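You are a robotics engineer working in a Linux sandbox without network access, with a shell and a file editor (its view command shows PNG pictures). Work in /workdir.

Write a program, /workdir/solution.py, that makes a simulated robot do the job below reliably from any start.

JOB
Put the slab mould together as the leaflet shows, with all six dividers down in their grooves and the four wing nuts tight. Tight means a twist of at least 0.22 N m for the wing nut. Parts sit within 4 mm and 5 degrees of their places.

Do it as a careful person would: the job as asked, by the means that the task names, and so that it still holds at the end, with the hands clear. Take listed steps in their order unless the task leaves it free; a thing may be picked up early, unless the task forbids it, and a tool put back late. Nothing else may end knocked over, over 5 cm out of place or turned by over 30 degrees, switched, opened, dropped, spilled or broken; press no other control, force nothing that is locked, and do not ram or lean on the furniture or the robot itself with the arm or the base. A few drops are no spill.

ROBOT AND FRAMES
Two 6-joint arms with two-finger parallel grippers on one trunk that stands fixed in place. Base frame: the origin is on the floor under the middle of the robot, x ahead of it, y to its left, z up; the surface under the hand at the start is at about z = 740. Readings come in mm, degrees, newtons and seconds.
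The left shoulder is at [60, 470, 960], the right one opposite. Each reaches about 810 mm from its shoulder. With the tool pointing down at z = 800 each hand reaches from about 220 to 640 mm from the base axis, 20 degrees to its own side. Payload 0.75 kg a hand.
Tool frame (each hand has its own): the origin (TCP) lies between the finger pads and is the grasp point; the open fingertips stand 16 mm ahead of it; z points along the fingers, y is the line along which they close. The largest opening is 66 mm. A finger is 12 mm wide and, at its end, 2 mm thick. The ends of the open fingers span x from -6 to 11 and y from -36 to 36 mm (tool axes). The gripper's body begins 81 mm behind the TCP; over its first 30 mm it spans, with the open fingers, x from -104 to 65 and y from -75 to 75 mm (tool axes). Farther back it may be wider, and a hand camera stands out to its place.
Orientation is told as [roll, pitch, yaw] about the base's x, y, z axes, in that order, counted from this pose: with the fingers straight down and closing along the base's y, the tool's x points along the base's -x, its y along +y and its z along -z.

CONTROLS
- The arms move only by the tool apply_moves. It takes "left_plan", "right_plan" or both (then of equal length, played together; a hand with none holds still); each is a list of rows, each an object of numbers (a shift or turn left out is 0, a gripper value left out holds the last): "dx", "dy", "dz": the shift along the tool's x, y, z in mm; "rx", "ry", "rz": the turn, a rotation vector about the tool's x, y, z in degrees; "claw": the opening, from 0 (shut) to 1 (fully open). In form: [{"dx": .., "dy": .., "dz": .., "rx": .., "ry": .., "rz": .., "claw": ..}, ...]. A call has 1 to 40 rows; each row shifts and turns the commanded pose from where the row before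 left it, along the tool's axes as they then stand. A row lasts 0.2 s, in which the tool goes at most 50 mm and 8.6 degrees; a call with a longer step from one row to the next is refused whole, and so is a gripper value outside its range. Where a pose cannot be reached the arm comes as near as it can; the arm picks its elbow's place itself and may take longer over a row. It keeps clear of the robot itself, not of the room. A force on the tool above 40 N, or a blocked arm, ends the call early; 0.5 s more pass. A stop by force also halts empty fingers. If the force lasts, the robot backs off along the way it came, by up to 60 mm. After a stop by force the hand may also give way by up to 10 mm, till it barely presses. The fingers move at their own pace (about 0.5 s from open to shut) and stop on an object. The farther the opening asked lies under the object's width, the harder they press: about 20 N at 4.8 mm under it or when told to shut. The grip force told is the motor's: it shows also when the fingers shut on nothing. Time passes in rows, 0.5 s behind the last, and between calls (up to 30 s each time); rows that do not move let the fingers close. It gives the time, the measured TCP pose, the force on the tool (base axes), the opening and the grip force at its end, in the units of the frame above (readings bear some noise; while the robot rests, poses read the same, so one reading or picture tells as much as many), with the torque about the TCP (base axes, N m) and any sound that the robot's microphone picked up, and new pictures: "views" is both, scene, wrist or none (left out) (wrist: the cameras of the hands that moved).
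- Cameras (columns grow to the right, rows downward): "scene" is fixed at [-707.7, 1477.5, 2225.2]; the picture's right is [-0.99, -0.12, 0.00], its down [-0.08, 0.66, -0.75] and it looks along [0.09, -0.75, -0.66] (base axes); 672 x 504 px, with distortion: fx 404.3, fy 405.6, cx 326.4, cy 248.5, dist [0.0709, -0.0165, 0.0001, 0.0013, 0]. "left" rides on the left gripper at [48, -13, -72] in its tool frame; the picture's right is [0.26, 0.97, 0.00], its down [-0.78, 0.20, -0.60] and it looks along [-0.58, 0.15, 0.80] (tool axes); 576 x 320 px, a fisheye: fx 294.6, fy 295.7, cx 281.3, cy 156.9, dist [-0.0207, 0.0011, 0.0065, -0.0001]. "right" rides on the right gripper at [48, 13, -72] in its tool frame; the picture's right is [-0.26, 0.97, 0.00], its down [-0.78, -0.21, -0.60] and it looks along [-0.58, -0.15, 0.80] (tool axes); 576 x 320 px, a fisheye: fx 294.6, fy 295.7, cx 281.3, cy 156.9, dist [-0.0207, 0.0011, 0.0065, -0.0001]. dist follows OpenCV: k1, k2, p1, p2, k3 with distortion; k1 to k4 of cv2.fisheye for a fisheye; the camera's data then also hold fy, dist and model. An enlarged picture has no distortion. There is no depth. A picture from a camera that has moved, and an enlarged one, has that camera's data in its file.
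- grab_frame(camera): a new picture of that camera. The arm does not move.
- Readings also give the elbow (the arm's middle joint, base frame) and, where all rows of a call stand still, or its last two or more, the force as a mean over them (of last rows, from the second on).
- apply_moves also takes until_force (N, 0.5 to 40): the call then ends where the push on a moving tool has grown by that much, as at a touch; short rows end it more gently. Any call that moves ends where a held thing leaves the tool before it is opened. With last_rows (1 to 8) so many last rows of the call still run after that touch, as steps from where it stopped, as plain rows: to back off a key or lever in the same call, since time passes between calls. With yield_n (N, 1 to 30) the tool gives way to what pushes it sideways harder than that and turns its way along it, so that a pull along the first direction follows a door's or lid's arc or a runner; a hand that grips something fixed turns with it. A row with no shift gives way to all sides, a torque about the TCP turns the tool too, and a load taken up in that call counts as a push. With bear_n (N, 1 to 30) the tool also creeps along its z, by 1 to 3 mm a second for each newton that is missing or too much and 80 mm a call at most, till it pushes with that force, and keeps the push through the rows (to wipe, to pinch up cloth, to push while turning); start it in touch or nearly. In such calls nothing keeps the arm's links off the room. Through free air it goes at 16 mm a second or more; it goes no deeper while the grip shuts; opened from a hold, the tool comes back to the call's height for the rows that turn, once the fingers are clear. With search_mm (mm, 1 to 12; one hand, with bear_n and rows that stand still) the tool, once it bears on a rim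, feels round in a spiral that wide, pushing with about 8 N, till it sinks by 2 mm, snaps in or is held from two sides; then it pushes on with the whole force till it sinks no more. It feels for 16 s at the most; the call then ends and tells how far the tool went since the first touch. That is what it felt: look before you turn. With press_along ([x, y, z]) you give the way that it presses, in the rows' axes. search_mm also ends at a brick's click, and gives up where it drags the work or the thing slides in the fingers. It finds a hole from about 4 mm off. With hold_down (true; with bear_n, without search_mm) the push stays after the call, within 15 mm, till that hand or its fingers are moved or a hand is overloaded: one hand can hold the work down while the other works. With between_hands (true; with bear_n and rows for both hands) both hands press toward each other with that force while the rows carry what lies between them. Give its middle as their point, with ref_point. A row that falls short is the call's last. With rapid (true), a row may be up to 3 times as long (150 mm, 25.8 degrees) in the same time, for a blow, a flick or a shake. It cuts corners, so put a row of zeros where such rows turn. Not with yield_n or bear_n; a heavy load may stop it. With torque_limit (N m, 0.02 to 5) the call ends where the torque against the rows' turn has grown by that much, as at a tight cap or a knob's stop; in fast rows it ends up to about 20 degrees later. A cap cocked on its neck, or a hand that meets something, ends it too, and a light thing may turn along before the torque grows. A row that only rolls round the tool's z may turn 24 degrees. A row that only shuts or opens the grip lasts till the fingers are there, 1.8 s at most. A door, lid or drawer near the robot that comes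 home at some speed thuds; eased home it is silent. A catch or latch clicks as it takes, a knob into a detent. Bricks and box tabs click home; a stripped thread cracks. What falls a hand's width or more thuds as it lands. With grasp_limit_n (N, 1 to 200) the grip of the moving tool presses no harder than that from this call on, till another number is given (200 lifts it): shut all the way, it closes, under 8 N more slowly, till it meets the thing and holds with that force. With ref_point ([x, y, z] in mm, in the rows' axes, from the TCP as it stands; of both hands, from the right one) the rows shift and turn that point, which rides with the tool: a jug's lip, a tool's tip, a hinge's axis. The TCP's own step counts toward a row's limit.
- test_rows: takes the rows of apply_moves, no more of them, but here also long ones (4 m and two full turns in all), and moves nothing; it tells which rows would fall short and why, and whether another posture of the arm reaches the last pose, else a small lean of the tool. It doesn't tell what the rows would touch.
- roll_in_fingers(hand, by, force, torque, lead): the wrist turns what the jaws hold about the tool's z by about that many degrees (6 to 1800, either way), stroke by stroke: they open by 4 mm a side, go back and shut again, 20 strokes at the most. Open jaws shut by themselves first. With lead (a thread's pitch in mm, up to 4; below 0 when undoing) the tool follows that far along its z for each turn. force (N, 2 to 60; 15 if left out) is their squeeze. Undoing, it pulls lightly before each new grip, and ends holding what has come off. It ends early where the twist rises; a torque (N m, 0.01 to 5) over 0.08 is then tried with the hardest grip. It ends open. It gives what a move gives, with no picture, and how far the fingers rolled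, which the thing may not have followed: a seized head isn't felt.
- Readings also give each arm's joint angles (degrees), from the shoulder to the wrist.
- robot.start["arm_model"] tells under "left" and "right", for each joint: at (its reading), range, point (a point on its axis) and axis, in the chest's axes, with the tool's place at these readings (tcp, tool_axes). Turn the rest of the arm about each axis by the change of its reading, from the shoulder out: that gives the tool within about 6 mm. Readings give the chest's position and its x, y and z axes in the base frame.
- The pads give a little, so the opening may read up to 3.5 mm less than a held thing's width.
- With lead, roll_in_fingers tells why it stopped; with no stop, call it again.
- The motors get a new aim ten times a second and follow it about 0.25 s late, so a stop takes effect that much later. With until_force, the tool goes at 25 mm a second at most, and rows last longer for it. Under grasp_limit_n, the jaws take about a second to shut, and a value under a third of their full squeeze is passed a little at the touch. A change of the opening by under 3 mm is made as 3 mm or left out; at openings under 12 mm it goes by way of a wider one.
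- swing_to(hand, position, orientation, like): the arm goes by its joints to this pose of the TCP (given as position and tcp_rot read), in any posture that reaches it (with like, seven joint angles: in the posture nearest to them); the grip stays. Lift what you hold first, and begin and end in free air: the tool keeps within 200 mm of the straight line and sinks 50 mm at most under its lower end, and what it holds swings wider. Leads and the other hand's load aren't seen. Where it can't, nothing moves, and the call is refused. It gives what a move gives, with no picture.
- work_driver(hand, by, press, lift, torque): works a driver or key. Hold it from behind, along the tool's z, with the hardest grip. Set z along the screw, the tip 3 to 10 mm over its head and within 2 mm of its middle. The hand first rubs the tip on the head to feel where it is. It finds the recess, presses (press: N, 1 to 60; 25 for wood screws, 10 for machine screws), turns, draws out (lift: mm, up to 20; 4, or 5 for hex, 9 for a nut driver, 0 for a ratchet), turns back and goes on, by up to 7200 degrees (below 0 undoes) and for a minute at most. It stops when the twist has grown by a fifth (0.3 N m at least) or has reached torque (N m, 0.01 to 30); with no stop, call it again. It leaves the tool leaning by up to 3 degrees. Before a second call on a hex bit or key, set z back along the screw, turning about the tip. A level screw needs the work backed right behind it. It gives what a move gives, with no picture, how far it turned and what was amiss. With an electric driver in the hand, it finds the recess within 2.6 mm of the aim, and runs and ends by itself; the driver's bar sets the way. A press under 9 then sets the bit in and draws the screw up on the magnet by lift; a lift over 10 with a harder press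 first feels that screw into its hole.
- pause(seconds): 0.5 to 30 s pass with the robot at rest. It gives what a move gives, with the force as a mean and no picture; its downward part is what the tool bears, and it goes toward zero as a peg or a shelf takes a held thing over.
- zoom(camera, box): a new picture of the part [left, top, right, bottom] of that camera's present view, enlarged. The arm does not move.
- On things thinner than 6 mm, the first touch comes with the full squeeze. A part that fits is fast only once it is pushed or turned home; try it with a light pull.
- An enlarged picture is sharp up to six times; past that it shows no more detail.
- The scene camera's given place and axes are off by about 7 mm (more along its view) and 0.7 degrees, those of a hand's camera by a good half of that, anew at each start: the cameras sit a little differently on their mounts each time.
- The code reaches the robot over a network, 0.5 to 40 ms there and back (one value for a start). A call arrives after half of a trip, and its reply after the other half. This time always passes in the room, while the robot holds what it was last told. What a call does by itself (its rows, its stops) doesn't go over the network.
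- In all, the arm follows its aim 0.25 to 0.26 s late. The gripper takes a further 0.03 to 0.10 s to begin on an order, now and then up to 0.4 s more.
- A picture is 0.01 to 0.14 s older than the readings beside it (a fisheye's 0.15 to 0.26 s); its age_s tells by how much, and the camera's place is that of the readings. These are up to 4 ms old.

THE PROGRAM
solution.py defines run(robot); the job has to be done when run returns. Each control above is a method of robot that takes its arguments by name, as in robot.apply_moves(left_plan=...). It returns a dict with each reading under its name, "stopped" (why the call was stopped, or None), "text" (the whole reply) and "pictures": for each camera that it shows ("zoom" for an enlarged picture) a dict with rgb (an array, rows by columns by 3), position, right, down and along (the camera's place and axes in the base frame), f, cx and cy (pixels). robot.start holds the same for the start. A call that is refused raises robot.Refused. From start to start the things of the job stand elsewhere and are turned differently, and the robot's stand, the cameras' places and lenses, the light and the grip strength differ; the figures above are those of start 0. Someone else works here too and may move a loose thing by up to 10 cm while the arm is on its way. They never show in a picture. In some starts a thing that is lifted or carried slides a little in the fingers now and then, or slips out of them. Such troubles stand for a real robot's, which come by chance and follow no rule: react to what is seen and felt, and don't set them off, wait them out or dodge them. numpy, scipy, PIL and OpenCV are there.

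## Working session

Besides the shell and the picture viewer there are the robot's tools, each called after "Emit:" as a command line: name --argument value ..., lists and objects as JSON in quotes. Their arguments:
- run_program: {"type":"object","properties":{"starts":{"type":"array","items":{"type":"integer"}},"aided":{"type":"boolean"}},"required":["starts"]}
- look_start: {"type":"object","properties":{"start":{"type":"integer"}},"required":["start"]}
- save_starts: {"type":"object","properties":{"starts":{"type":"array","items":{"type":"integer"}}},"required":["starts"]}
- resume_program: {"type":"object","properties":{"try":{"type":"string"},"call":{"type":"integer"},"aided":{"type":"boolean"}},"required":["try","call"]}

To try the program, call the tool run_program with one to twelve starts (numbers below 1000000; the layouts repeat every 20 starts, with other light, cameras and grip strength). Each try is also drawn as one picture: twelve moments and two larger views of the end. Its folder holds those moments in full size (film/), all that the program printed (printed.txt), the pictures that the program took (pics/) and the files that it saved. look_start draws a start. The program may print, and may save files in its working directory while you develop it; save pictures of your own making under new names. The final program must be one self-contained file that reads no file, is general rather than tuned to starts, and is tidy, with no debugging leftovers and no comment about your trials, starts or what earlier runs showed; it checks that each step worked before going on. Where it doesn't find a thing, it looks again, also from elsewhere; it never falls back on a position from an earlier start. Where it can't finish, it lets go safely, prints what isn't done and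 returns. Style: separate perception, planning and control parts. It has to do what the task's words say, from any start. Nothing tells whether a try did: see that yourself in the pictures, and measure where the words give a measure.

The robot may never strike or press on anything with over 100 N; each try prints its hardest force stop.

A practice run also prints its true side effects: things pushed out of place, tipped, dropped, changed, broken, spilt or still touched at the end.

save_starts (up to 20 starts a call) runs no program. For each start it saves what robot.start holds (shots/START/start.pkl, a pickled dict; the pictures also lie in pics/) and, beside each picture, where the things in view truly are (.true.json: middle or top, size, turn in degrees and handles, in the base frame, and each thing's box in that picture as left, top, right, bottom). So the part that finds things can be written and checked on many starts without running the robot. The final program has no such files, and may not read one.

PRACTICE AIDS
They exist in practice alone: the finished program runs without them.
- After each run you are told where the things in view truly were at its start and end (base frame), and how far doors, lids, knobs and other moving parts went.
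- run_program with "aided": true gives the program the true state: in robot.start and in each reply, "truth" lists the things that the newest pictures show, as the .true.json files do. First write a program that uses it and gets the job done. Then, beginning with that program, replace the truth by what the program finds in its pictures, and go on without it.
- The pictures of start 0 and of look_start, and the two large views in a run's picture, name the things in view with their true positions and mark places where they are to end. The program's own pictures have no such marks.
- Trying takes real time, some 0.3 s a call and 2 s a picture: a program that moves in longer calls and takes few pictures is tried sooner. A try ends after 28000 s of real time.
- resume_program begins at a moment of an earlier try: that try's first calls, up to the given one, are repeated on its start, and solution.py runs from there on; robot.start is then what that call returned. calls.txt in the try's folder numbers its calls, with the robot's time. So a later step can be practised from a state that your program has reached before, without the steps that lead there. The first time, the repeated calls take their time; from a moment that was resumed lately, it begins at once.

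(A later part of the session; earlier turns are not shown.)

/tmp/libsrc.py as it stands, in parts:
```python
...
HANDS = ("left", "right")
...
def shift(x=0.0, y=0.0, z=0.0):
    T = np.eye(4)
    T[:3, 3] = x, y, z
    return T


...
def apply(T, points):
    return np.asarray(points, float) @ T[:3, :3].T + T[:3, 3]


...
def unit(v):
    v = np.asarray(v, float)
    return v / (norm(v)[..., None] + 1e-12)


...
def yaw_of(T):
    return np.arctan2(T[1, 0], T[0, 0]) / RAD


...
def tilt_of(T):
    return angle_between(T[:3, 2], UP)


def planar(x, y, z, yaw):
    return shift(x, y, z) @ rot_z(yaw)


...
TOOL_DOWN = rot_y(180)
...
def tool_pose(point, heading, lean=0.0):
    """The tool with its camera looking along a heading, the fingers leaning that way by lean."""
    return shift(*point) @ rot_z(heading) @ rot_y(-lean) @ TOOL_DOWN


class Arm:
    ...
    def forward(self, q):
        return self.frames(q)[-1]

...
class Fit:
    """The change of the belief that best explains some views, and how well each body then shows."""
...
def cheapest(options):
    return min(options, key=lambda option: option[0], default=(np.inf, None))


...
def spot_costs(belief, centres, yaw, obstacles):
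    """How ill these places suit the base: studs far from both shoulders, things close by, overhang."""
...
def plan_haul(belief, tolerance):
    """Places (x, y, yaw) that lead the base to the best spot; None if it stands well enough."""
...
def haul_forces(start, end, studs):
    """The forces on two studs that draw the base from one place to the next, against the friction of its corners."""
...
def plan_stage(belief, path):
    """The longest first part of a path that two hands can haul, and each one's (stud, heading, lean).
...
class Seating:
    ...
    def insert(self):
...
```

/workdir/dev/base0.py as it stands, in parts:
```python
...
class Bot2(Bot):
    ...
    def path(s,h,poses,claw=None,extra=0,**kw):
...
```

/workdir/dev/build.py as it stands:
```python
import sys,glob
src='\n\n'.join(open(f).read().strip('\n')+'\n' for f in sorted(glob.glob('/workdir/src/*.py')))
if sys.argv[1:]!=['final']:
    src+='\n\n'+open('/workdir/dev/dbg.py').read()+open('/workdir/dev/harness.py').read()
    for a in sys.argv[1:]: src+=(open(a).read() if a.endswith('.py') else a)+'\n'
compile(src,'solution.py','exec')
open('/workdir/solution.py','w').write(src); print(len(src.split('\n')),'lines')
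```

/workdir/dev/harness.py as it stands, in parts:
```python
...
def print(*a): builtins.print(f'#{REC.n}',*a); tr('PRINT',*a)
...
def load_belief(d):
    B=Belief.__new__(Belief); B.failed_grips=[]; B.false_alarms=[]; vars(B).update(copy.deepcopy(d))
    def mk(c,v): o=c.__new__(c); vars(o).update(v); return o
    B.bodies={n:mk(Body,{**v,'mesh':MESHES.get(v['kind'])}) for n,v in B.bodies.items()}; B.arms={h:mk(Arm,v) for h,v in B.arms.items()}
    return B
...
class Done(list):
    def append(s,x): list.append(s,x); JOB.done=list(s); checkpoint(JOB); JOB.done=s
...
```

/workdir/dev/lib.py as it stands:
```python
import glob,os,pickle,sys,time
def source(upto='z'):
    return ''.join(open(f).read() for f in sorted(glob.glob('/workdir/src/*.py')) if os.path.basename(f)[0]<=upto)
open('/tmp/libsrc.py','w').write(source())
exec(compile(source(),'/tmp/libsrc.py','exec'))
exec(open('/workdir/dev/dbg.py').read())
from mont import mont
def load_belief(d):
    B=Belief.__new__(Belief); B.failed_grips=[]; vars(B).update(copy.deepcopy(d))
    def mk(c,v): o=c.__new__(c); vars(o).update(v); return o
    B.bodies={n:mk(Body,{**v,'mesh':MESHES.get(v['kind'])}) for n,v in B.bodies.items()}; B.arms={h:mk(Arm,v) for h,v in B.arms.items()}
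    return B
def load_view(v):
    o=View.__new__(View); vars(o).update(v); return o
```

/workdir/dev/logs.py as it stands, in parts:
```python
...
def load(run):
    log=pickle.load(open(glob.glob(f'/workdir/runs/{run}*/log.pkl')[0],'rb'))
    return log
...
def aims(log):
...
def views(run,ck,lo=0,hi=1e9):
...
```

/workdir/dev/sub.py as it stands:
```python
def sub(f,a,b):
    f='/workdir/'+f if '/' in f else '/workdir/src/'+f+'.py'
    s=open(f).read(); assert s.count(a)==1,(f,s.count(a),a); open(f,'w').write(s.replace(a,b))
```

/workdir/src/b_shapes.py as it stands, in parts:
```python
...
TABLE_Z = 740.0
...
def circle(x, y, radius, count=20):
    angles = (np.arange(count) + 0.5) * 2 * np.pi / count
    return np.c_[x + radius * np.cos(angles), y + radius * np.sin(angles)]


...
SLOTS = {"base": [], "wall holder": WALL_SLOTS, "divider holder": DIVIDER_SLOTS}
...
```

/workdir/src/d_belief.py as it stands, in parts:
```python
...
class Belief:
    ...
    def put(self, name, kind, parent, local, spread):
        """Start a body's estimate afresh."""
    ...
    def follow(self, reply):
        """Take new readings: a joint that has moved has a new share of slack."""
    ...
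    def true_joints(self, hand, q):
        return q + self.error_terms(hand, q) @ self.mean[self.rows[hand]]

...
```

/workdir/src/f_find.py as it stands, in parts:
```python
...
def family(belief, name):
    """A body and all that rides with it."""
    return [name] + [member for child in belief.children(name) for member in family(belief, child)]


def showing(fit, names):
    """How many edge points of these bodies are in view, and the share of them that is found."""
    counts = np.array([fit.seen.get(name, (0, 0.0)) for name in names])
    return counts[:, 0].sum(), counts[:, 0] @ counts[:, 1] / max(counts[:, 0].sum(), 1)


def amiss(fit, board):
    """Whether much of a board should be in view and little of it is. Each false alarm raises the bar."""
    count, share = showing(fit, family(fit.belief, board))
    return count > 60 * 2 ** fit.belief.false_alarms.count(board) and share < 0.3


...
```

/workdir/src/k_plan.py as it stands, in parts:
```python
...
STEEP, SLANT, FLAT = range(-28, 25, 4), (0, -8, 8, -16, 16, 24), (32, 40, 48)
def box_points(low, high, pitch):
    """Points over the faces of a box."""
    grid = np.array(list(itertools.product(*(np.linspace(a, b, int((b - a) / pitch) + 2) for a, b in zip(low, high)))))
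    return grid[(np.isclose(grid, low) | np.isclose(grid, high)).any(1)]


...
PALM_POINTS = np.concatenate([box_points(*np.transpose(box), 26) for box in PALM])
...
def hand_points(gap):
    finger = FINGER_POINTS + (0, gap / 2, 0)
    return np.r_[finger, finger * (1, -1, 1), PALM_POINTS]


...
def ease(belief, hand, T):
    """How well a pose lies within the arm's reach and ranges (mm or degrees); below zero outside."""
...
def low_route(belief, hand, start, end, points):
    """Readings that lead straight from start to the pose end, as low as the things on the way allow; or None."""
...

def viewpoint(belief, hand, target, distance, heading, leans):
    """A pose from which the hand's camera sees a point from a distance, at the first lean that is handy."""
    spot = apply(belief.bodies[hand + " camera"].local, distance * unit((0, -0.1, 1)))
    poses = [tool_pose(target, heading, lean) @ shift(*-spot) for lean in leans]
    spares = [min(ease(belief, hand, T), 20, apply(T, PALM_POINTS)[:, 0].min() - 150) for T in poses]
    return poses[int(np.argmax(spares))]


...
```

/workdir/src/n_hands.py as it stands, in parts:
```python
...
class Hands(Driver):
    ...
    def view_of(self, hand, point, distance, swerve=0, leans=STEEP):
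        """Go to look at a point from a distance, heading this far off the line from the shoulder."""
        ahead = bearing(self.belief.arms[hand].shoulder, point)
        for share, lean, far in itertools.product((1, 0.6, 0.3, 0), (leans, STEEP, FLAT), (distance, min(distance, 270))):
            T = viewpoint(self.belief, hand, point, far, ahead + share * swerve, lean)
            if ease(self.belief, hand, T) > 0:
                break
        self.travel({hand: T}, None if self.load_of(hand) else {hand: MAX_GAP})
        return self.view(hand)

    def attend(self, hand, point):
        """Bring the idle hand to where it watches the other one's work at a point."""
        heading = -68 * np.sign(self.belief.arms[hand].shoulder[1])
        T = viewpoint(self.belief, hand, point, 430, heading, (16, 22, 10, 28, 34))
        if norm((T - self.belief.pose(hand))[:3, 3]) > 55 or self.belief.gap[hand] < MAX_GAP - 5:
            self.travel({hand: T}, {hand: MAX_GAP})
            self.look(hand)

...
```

```bash
cd /workdir; cat > /tmp/e.py <<'E'
import sys; sys.path.insert(0,'/workdir/dev')
from sub import sub
sub('k_plan','''def viewpoint(belief, hand, target, distance, heading, leans):
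    """A pose from which the hand's camera sees a point from a distance, at the first lean that is handy."""
    spot = apply(belief.bodies[hand + " camera"].local, distance * unit((0, -0.1, 1)))
    poses = [tool_pose(target, heading, lean) @ shift(*-spot) for lean in leans]
    spares = [min(ease(belief, hand, T), 20, apply(T, PALM_POINTS)[:, 0].min() - 150) for T in poses]
    return poses[int(np.argmax(spares))]
''','''def viewpoint(belief, hand, target, ways):
    """A pose from which the hand's camera sees a point, in the first of the ways (heading, leans, distance) that serves."""
    options = []
    for heading, leans, distance in ways:
        spot = apply(belief.bodies[hand + " camera"].local, distance * unit((0, -0.1, 1)))
        for T in (tool_pose(target, heading, lean) @ shift(*-spot) for lean in leans):
            options.append((-min(ease(belief, hand, T), 20, apply(T, PALM_POINTS)[:, 0].min() - 140), T))
        if cheapest(options)[0] < 0:
            break
    return cheapest(options)[1]
''')
sub('n_hands','''        for share, lean, far in itertools.product((1, 0.6, 0.3, 0), (leans, STEEP, FLAT), (distance, min(distance, 270))):
            T = viewpoint(self.belief, hand, point, far, ahead + share * swerve, lean)
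            if ease(self.belief, hand, T) > 0:
                break
''','''        T = viewpoint(self.belief, hand, point, itertools.product(
            ahead + swerve * np.array((1, 0.6, 0.3, 0)), (leans, STEEP, FLAT), (distance, min(distance, 270))))
''')
sub('n_hands','''        heading = -68 * np.sign(self.belief.arms[hand].shoulder[1])
        T = viewpoint(self.belief, hand, point, 430, heading, (16, 22, 10, 28, 34))
''','''        inward = -np.sign(self.belief.arms[hand].shoulder[1])
        T = viewpoint(self.belief, hand, point, [(inward * heading, leans, distance)
                                                 for leans in ((16, 22, 10, 28, 34), FLAT)
                                                 for heading in (68, 60, 76) for distance in (430, 490)])
''')
sub('dev/lib.py','B.failed_grips=[];','B.failed_grips=[]; B.false_alarms=[];')
E
python3 /tmp/e.py; python3 dev/build.py; cat > /tmp/p.py <<'E'
import sys; sys.path.insert(0,'/workdir/dev')
from logs import *
B=load_belief(pickle.load(open('/workdir/runs/028_start11/ck481.pkl','rb'))[0])
for hand,sg in (('right',1),('left',-1)):
 for y in range(-140,421,80):
  o=[]
  for x in (260,300,340,380,420,460,520):
    T=viewpoint(B,hand,np.array([x,y*sg,808.]),[(sg*h,l,d) for l in ((16,22,10,28,34),FLAT) for h in (68,60,76) for d in (430,490)]); o.append((round(ease(B,hand,T)),round(apply(T, PALM_POINTS)[:, 0].min()),round(tilt_of(T@TOOL_DOWN)),round(yaw_of(T@TOOL_DOWN))))
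  print(hand,y*sg,o)
# false alarms
for ck,n in ((111,111),(159,159)):
    for i,B,v in views('028_start41',ck,n,n):
        f=Fit(B,[v]); print(i,v.camera,[ (b,np.round(showing(f,family(B,b)),2),amiss(f,b)) for b in SLOTS])
# haul
B=load_belief(pickle.load(open('/workdir/runs/028_start41/ck69.pkl','rb'))[0])
for st in range(5):
    t=time.time(); path=plan_haul(B,6+3*st)
    if path is None: break
    full=path; path,g=plan_stage(B,path); print(full[0].round(),path[-1].round(),full[-1].round(),g,round(time.time()-t,1))
    for k in range(0,len(path)-1,4): print('   ',path[k].round(),haul_forces(path[k],path[k:k+5][-1],[g[h][0] for h in HANDS]).round(1).ravel())
    B.put('base','base',None,planar(*path[-1][:2],TABLE_Z,path[-1][2]),np.ones(6))
E
python3 /tmp/p.py; grep hauled runs/025_start1/trace.txt runs/028*/trace.txt | cut -c1-100
```

```text
3295 lines
right -140 [(64, 79, 10, 76), (68, 119, 10, 76), (71, 159, 10, 76), (76, 169, 10, 68), (92, 196, 16, 68), (93, 236, 16, 68), (93, 296, 16, 68)]
right -60 [(77, 79, 10, 76), (79, 119, 10, 76), (80, 159, 10, 76), (82, 169, 10, 68), (101, 196, 16, 68), (101, 236, 16, 68), (98, 296, 16, 68)]
right 20 [(84, 79, 10, 76), (84, 119, 10, 76), (83, 159, 10, 76), (83, 169, 10, 68), (106, 196, 16, 68), (104, 236, 16, 68), (98, 296, 16, 68)]
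right 100 [(83, 79, 10, 76), (82, 119, 10, 76), (80, 159, 10, 76), (78, 169, 10, 68), (104, 196, 16, 68), (101, 236, 16, 68), (80, 296, 16, 68)]
right 180 [(70, 79, 10, 76), (62, 119, 10, 76), (50, 159, 10, 76), (35, 169, 10, 68), (76, 196, 16, 68), (59, 236, 16, 68), (29, 296, 16, 68)]
right 260 [(5, 79, 10, 76), (-2, 119, 10, 76), (43, 150, 16, 76), (27, 156, 16, 68), (68, 183, 22, 68), (53, 223, 22, 68), (25, 283, 22, 68)]
right 340 [(-63, 79, 10, 76), (-15, 110, 16, 76), (30, 142, 22, 76), (13, 143, 22, 68), (54, 172, 28, 68), (40, 212, 28, 68), (61, 263, 34, 68)]
right 420 [(-25, 62, 22, 76), (-31, 102, 22, 76), (12, 135, 28, 76), (48, 169, 34, 76), (30, 163, 34, 68), (18, 203, 34, 68), (37, 235, 34, 68)]
left 140 [(68, 79, 10, -76), (72, 119, 10, -76), (75, 159, 10, -76), (80, 169, 10, -68), (95, 196, 16, -68), (97, 236, 16, -68), (97, 296, 16, -68)]
left 60 [(81, 79, 10, -76), (83, 119, 10, -76), (84, 159, 10, -76), (86, 169, 10, -68), (105, 196, 16, -68), (105, 236, 16, -68), (102, 296, 16, -68)]
left -20 [(88, 79, 10, -76), (88, 119, 10, -76), (87, 159, 10, -76), (87, 169, 10, -68), (109, 196, 16, -68), (107, 236, 16, -68), (102, 296, 16, -68)]
left -100 [(87, 79, 10, -76), (85, 119, 10, -76), (84, 159, 10, -76), (82, 169, 10, -68), (107, 196, 16, -68), (104, 236, 16, -68), (81, 296, 16, -68)]
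left -180 [(72, 79, 10, -76), (63, 119, 10, -76), (51, 159, 10, -76), (36, 169, 10, -68), (76, 196, 16, -68), (59, 236, 16, -68), (29, 296, 16, -68)]
left -260 [(6, 79, 10, -76), (-1, 119, 10, -76), (43, 150, 16, -76), (27, 156, 16, -68), (68, 183, 22, -68), (53, 223, 22, -68), (25, 283, 22, -68)]
left -340 [(-62, 79, 10, -76), (-14, 110, 16, -76), (30, 142, 22, -76), (13, 143, 22, -68), (53, 173, 28, -68), (39, 213, 28, -68), (60, 263, 34, -68)]
left -420 [(-26, 62, 22, -76), (-32, 102, 22, -76), (11, 135, 28, -76), (47, 169, 34, -76), (29, 163, 34, -68), (16, 203, 34, -68), (36, 236, 34, -68)]
111 right camera [('base', array([193.  ,   0.71]), np.False_), ('wall holder', array([8., 1.]), np.False_), ('divider holder', array([126.  ,   0.91]), np.False_)]
159 right camera [('base', array([67.  ,  0.72]), np.False_), ('wall holder', array([0., 0.]), np.False_), ('divider holder', array([0., 0.]), np.False_)]
[537.  26.   9.] [460.  71.  51.] [410.  41.  90.] {'left': ((-139.0, 95.0), np.float64(-78.68433663481721), 12), 'right': ((-139.0, -95.0), np.float64(-43.22674912320099), 0)} 1.0
    [537.  26.   9.] [-6.2  1.3  0.   0.2  2.3  0. ]
    [511.  41.   9.] [-6.2  1.3  0.   0.2  2.3  0. ]
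    [486.  56.   9.] [-6.2  1.3  0.   0.2  2.3  0. ]
    [460.  71.   9.] [-7.  -1.9  0.   7.   1.9  0. ]
    [460.  71.  21.] [-6.4 -3.3  0.   6.4  3.3  0. ]
    [460.  71.  33.] [-5.6 -4.6  0.   5.6  4.6  0. ]
    [460.  71.  45.] [-4.8 -5.4  0.   4.8  5.4  0. ]
[460.  71.  51.] [410.  41.  90.] [410.  41.  90.] {'left': ((139.0, 95.0), np.float64(-104.01925933896506), 0), 'right': ((-139.0, 95.0), np.float64(78.8637094304119), 0)} 1.0
    [460.  71.  51.] [-4.1  2.8  0.   4.1 -2.8  0. ]
    [460.  71.  60.] [-4.5  2.   0.   4.5 -2.   0. ]
    [460.  71.  72.] [-4.8  1.   0.   4.8 -1.   0. ]
    [460.  71.  84.] [-4.7 -0.5  0.   3.3 -0.9  0. ]
    [448.  64.  90.] [-1.8 -1.8  0.  -4.2 -1.8  0. ]
    [422.  49.  90.] [-1.8 -1.8  0.  -4.2 -1.8  0. ]
runs/025_start1/trace.txt:#94 hauled to [405.  67.  51.] at [428.  53.] 43.4 {'left': ((-139.0, 95.0
runs/025_start1/trace.txt:#113 hauled to [405.  73.  84.] at [402.  66.] 83.8 {'left': ((139.0, 95.0
runs/025_start1/trace.txt:#128 hauled to [410.  41.  90.] at [407.  40.] 90.6 {'left': ((139.0, 95.0
runs/028_start10/trace.txt:#58 hauled to [370.  74.  90.] at [367.  74.] 90.6 {'left': ((139.0, 95.0
runs/028_start10/trace.txt:#75 hauled to [370.  74.  90.] at [366.  74.] 90.6 {'left': ((139.0, 95.0
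runs/028_start10/trace.txt:#90 hauled to [370.  74.  90.] at [371.  75.] 90.7 {'left': ((139.0, 95.0
runs/028_start11/trace.txt:#94 hauled to [370. 230.  90.] at [367. 230.] 90.0 {'left': ((139.0, 95.0
runs/028_start12/trace.txt:#143 hauled to [365.  95.  90.] at [363.  96.] 90.3 {'left': ((139.0, 95.
runs/028_start12/trace.txt:#158 hauled to [365.  96.  90.] at [363.  96.] 90.3 {'left': ((139.0, 95.
runs/028_start40/trace.txt:#66 hauled to [370.  30.  90.] at [368.  32.] 90.2 {'left': ((139.0, 95.0
runs/028_start41/trace.txt:#107 hauled to [460.  72.  54.] at [488.  53.] 44.3 {'left': ((-139.0, 95
runs/028_start42/trace.txt:#63 hauled to [370.  61.  90.] at [368.  61.] 90.1 {'left': ((139.0, 95.0
runs/028_start44/trace.txt:#68 hauled to [370. 214.  90.] at [362. 214.] 87.5 {'left': ((139.0, 95.0
runs/028_start44/trace.txt:#89 hauled to [370. 219.  90.] at [371. 215.] 88.9 {'left': ((139.0, 95.0
runs/028_start45/trace.txt:#64 hauled to [370. 196.  90.] at [365. 195.] 89.5 {'left': ((139.0, 95.0
runs/028_start45/trace.txt:#81 hauled to [375. 200.  90.] at [374. 199.] 88.9 {'left': ((139.0, 95.0
runs/028_start55/trace.txt:#61 hauled to [425.  48.  84.] at [425.  50.] 85.3 {'left': ((139.0, 95.0
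runs/028_start55/trace.txt:#77 hauled to [435.  50.  81.] at [435.  55.] 80.9 {'left': ((139.0, 95.0
runs/028_start57/trace.txt:#58 hauled to [370.  60.  90.] at [366.  62.] 90.6 {'left': ((139.0, 95.0
runs/028_start57/trace.txt:#74 hauled to [370.  62.  90.] at [369.  62.] 90.7 {'left': ((139.0, 95.0
runs/028_start58/trace.txt:#66 hauled to [420.  17.  90.] at [412.  17.] 90.2 {'left': ((139.0, 95.0
runs/028_start59/trace.txt:#64 hauled to [370.  27.  90.] at [366.  28.] 89.8 {'left': ((139.0, 95.0
```

```bash
cd /workdir; cat > /tmp/e.py <<'E'
import sys; sys.path.insert(0,'/workdir/dev')
from sub import sub
sub('k_plan','''    options = []
    for heading, leans, distance in ways:
        spot = apply(belief.bodies[hand + " camera"].local, distance * unit((0, -0.1, 1)))
        for T in (tool_pose(target, heading, lean) @ shift(*-spot) for lean in leans):
            options.append((-min(ease(belief, hand, T), 20, apply(T, PALM_POINTS)[:, 0].min() - 140), T))
        if cheapest(options)[0] < 0:
            break
    return cheapest(options)[1]
''','''    for heading, leans, distance in ways:
        spot = apply(belief.bodies[hand + " camera"].local, distance * unit((0, -0.1, 1)))
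        T = max((tool_pose(target, heading, lean) @ shift(*-spot) for lean in leans),
                key=lambda T: min(ease(belief, hand, T), 20, apply(T, PALM_POINTS)[:, 0].min() - 150))
        if ease(belief, hand, T) > 0:
            break
    return T
''')
sub('l_haul','''    if spot_costs(belief, now[None, :2], now[2], obstacles)[0] < costs.min() + tolerance:''',
'''    if spot_costs(belief, circle(*now[:2], 3, 8), now[2], obstacles).min() < costs.min() + tolerance:''')
E
python3 /tmp/e.py; python3 dev/build.py; cat > /tmp/p.py <<'E'
import sys; sys.path.insert(0,'/workdir/dev')
from logs import *
B=load_belief(pickle.load(open('/workdir/runs/028_start11/ck481.pkl','rb'))[0])
for hand,sg in (('right',1),):
 for y in range(180,421,40):
  o=[]
  for x in (260,300,340,380,420,460,520):
    T=viewpoint(B,hand,np.array([x,y*sg,808.]),[(sg*h,l,d) for l in ((16,22,10,28,34),FLAT) for h in (68,60,76) for d in (430,490)]); o.append((round(ease(B,hand,T)),round(apply(T, PALM_POINTS)[:, 0].min()),round(tilt_of(T@TOOL_DOWN)),round(yaw_of(T@TOOL_DOWN))))
  print(hand,y*sg,o)
# low routes on recorded carries
for run,ck,calls in (('028_start12',35,(77,103)),('028_start42',534,(534,))):
    log=load(run); B=load_belief(pickle.load(open(f'/workdir/runs/{run}/ck{ck}.pkl','rb'))[0])
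    for n,h,arm,tr,q,rep in aims(log):
        if n in calls:
            B.follow(log[n-2][2]); end=arm.forward(B.true_joints(h,tr[-1]))
            pts=np.r_[hand_points(38),box_points((-10,-20,0),(10,20,24),16)]
            t=time.time(); p=low_route(B,h,B.joints[h],end,pts); print(run,n,None if p is None else [round(arm.forward(B.true_joints(h,x))[2,3]) for x in p],round(time.time()-t,2))
E
python3 /tmp/p.py;  awk -F'[# ]' '$2>=680 && $2<=720 || $2>=1440 && $2<=1500' runs/028_start12/trace.txt | grep -v " None" | cut -c1-200 | tail -50
```

```text
3294 lines
right 180 [(62, 49, 10, 68), (56, 89, 10, 68), (47, 129, 10, 68), (35, 169, 10, 68), (76, 196, 16, 68), (59, 236, 16, 68), (29, 296, 16, 68)]
right 220 [(29, 49, 10, 68), (23, 89, 10, 68), (15, 129, 10, 68), (59, 156, 16, 68), (45, 196, 16, 68), (29, 236, 16, 68), (54, 283, 22, 68)]
right 260 [(5, 79, 10, 76), (4, 102, 10, 76), (43, 150, 16, 76), (27, 156, 16, 68), (68, 183, 22, 68), (53, 223, 22, 68), (25, 283, 22, 68)]
right 300 [(57, 6, 32, 68), (55, 46, 32, 68), (3, 116, 16, 68), (8, 132, 16, 68), (35, 183, 22, 68), (21, 223, 22, 68), (46, 272, 28, 68)]
right 340 [(64, 6, 32, 68), (1, 92, 16, 76), (30, 142, 22, 76), (13, 143, 22, 68), (54, 172, 28, 68), (40, 212, 28, 68), (61, 263, 34, 68)]
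right 380 [(74, 6, 32, 68), (4, 102, 22, 76), (21, 123, 22, 76), (29, 132, 28, 68), (19, 172, 28, 68), (53, 203, 34, 68), (28, 263, 34, 68)]
right 420 [(39, 6, 32, 68), (37, 46, 32, 68), (12, 135, 28, 76), (48, 169, 34, 76), (30, 163, 34, 68), (18, 203, 34, 68), (37, 235, 34, 68)]
028_start12 77 [787, 793, 794, 794, 795, 795, 796, 797, 797, 798, 798, 799, 799, 800, 801, 801, 802, 802, 803, 798, 798, 799, 799, 800, 819, 819, 820, 820, 802] 0.03
028_start12 103 [795, 795, 796, 797, 798, 799, 800, 800, 800] 0.01
028_start42 534 [798, 798, 798, 799, 799, 799, 799, 799, 799, 799, 799, 799, 799, 800, 800, 800, 800, 800, 800, 800, 800, 800, 800, 801, 801, 801, 801, 801, 801] 0.03
#681    fit nut #0:41/0.93 wall holder:43/1.00 z2 14
#682    fit nut #0:82/0.96 wall holder:17/0.94 z2 1
#682 sight True nut #0 [397.  494.4 789.7] tilt 91 yaw 65 roll 1 true-est [-3.   1.6  0.3] yaw -116.0 tilt 91 in tool [-14.8  -0.6  11.3] gap 19.2
#690    fit nut #0:129/0.79 z2 1
#690 spot [395. 493. 762.] nut #0 [393.2 490.8 759.5] tilt 89 yaw -119 roll -16 true-est [-2.2  1.2 -1.5] yaw -119.0 tilt 90
#690 right_nut True nut #0
#693    fit divider holder:80/0.95 end #0:87/0.86 long #0:52/0.62 long #1:55/0.58 nut #2:49/0.14 short #2:101/0.50 short #3:98/0.39 side #2:71/0.85 side #3:103/0.65 z2 21
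#694 sight False nut #2 [348.8   7.8 814.8] tilt 162 yaw 74 roll -13 true-est [ 43.2 393.2 -52.8] yaw -4.0 tilt 0 in tool [-55.6  16.7 111.7] gap 66.0
#695 PRINT standing the nuts up: the nut #2 is not where it was
#695 CHECKPOINT trouble ['short 3'] t 1038.4
#697    fit base:69/0.91 divider holder:80/1.00 end #0:87/0.68 end #1:37/0.89 long #0:114/0.61 long #1:116/0.49 short #2:83/0.42 short #3:26/0.23 short #4:85/0.46 short #5:68/0.46 side #2:133/0.84 sid
#705    fit base:142/0.77 divider holder:42/0.98 end #0:75/0.53 long #0:58/0.69 long #1:60/0.67 short #2:73/0.52 short #3:69/0.62 short #4:34/0.65 short #5:20/0.75 side #2:104/0.93 side #3:167/0.98 wa
#713    fit base:79/0.80 end #1:30/0.73 nut #0:12/1.00 nut #1:53/0.98 short #4:19/0.95 short #5:26/0.69 side #2:45/0.91 side #3:106/0.81 wall holder:97/0.99 z2 6
#719    fit base:76/0.72 end #1:48/0.65 nut #0:31/1.00 nut #1:50/1.00 nut #3:35/0.71 side #2:68/0.84 wall holder:90/0.99 z2 7
#1442    fit base:34/1.00 end #0:30/0.57 end #1:93/0.81 long #0:95/0.44 long #1:93/0.46 nut #1:44/0.59 nut #3:36/0.50 short #2:19/0.32 short #3:88/0.40 short #4:91/0.44 short #5:93/0.44 side #2:134/0.
#1451    fit base:55/0.71 divider holder:60/0.65 end #0:79/0.73 long #1:29/0.79 nut #0:48/0.83 short #2:74/0.76 short #3:41/0.90 side #2:94/0.80 side #3:58/0.91 wall holder:28/1.00 z2 22
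#1458    fit base:33/0.76 divider holder:74/0.80 end #0:30/0.73 end #1:40/0.72 long #0:39/1.00 long #1:26/1.00 nut #0:42/0.62 nut #1:17/0.94 short #2:42/0.79 side #2:90/0.64 side #3:26/0.88 wall holde
#1466    fit base:38/0.39 divider holder:83/1.00 end #0:82/0.73 end #1:13/0.92 long #0:61/0.80 long #1:77/0.82 nut #1:17/1.00 nut #3:48/0.77 short #2:80/0.66 short #3:76/0.67 short #4:50/0.78 short #5
#1467    fit nut #2:56/0.71 z2 2
#1467 spot [402. -74. 758.] nut #2 [424.6 -72.4 753.8] tilt 170 yaw 2 roll -9 true-est [12.4 30.4 66.2] yaw 156.0 tilt 0
#1469    fit base:23/1.00 divider holder:118/0.97 end #0:68/0.53 long #0:100/0.78 nut #0:40/0.82 nut #2:41/0.27 short #2:40/0.55 short #3:33/0.82 short #4:27/0.93 side #2:65/0.80 z2 21
#1470 sight False nut #2 [420.9 -72.2 760.1] tilt 173 yaw 0 roll -6 true-est [16.1 30.2 59.9] yaw 156.0 tilt 0 in tool [-57.5 -15.9 113.8] gap 66.0
#1471 PRINT wing nut 4: the nut #2 is not where it was
#1471 CHECKPOINT trouble ['wing nut 3'] t 2171.3
#1473    fit base:70/0.71 divider holder:58/0.71 end #0:85/0.76 long #0:32/0.66 nut #0:49/0.73 nut #3:30/0.43 short #2:53/0.77 short #3:27/0.56 short #4:16/0.69 side #2:111/0.85 side #3:59/0.76 wall h
#1481    fit base:70/0.87 divider holder:75/0.79 end #0:91/0.70 long #0:35/0.80 long #1:40/0.90 nut #0:47/0.66 short #2:89/0.64 short #3:74/0.88 short #4:25/0.96 side #2:70/0.77 side #3:46/0.93 z2 4
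#1487    fit nut #2:109/0.55 z2 3
#1487 spot [390. 140. 758.] nut #2 [398.9  90.1 816.4] tilt 76 yaw 48 roll 3 true-est [  38.1 -132.1    3.6] yaw 156.0 tilt 0
#1490    fit divider holder:48/1.00 end #0:73/0.92 long #0:46/0.87 long #1:77/0.74 nut #0:48/0.67 nut #2:31/0.00 nut #3:22/1.00 short #2:86/0.84 short #3:65/0.60 short #4:85/0.56 short #5:107/0.39 sid
#1491 sight False nut #2 [399.   89.7 816.8] tilt 76 yaw 48 roll 2 true-est [  38.  -131.7    3.2] yaw 156.0 tilt 0 in tool [-60.2  17.8 104.9] gap 66.0
#1492 PRINT wing nut 4: the nut #2 is not where it was
#1492 CHECKPOINT trouble ['wing nut 3'] t 2201.4
#1494    fit base:33/0.97 divider holder:42/0.95 end #0:49/0.78 end #1:71/0.79 long #0:124/0.48 long #1:39/0.44 nut #0:43/0.67 short #2:78/0.46 short #3:95/0.39 short #4:33/0.21 short #5:78/0.40 side 
```

```bash
cd /workdir; ls; wc -l src/*; python3 dev/build.py; python3 -c "import os; os.chdir('/tmp'); import runpy; runpy.run_path('/workdir/solution.py')"; wc -l solution.py
```

```text
dev
pics
runs
shots
solution.py
src
src_bak1
src_bak2
src_bak3
src_bak4
start0
   126 src/a_common.py
   238 src/b_shapes.py
    97 src/c_arm.py
   185 src/d_belief.py
   224 src/e_vision.py
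   123 src/f_find.py
   125 src/g_nuts.py
   122 src/h_plates.py
   157 src/k_plan.py
   249 src/l_grips.py
   116 src/l_haul.py
   146 src/l_nuts.py
   170 src/m_drive.py
   174 src/n_hands.py
    45 src/p_haul.py
   230 src/q_plates.py
   254 src/r_nuts.py
   325 src/z_job.py
  3106 total
3294 lines
3293 solution.py
```

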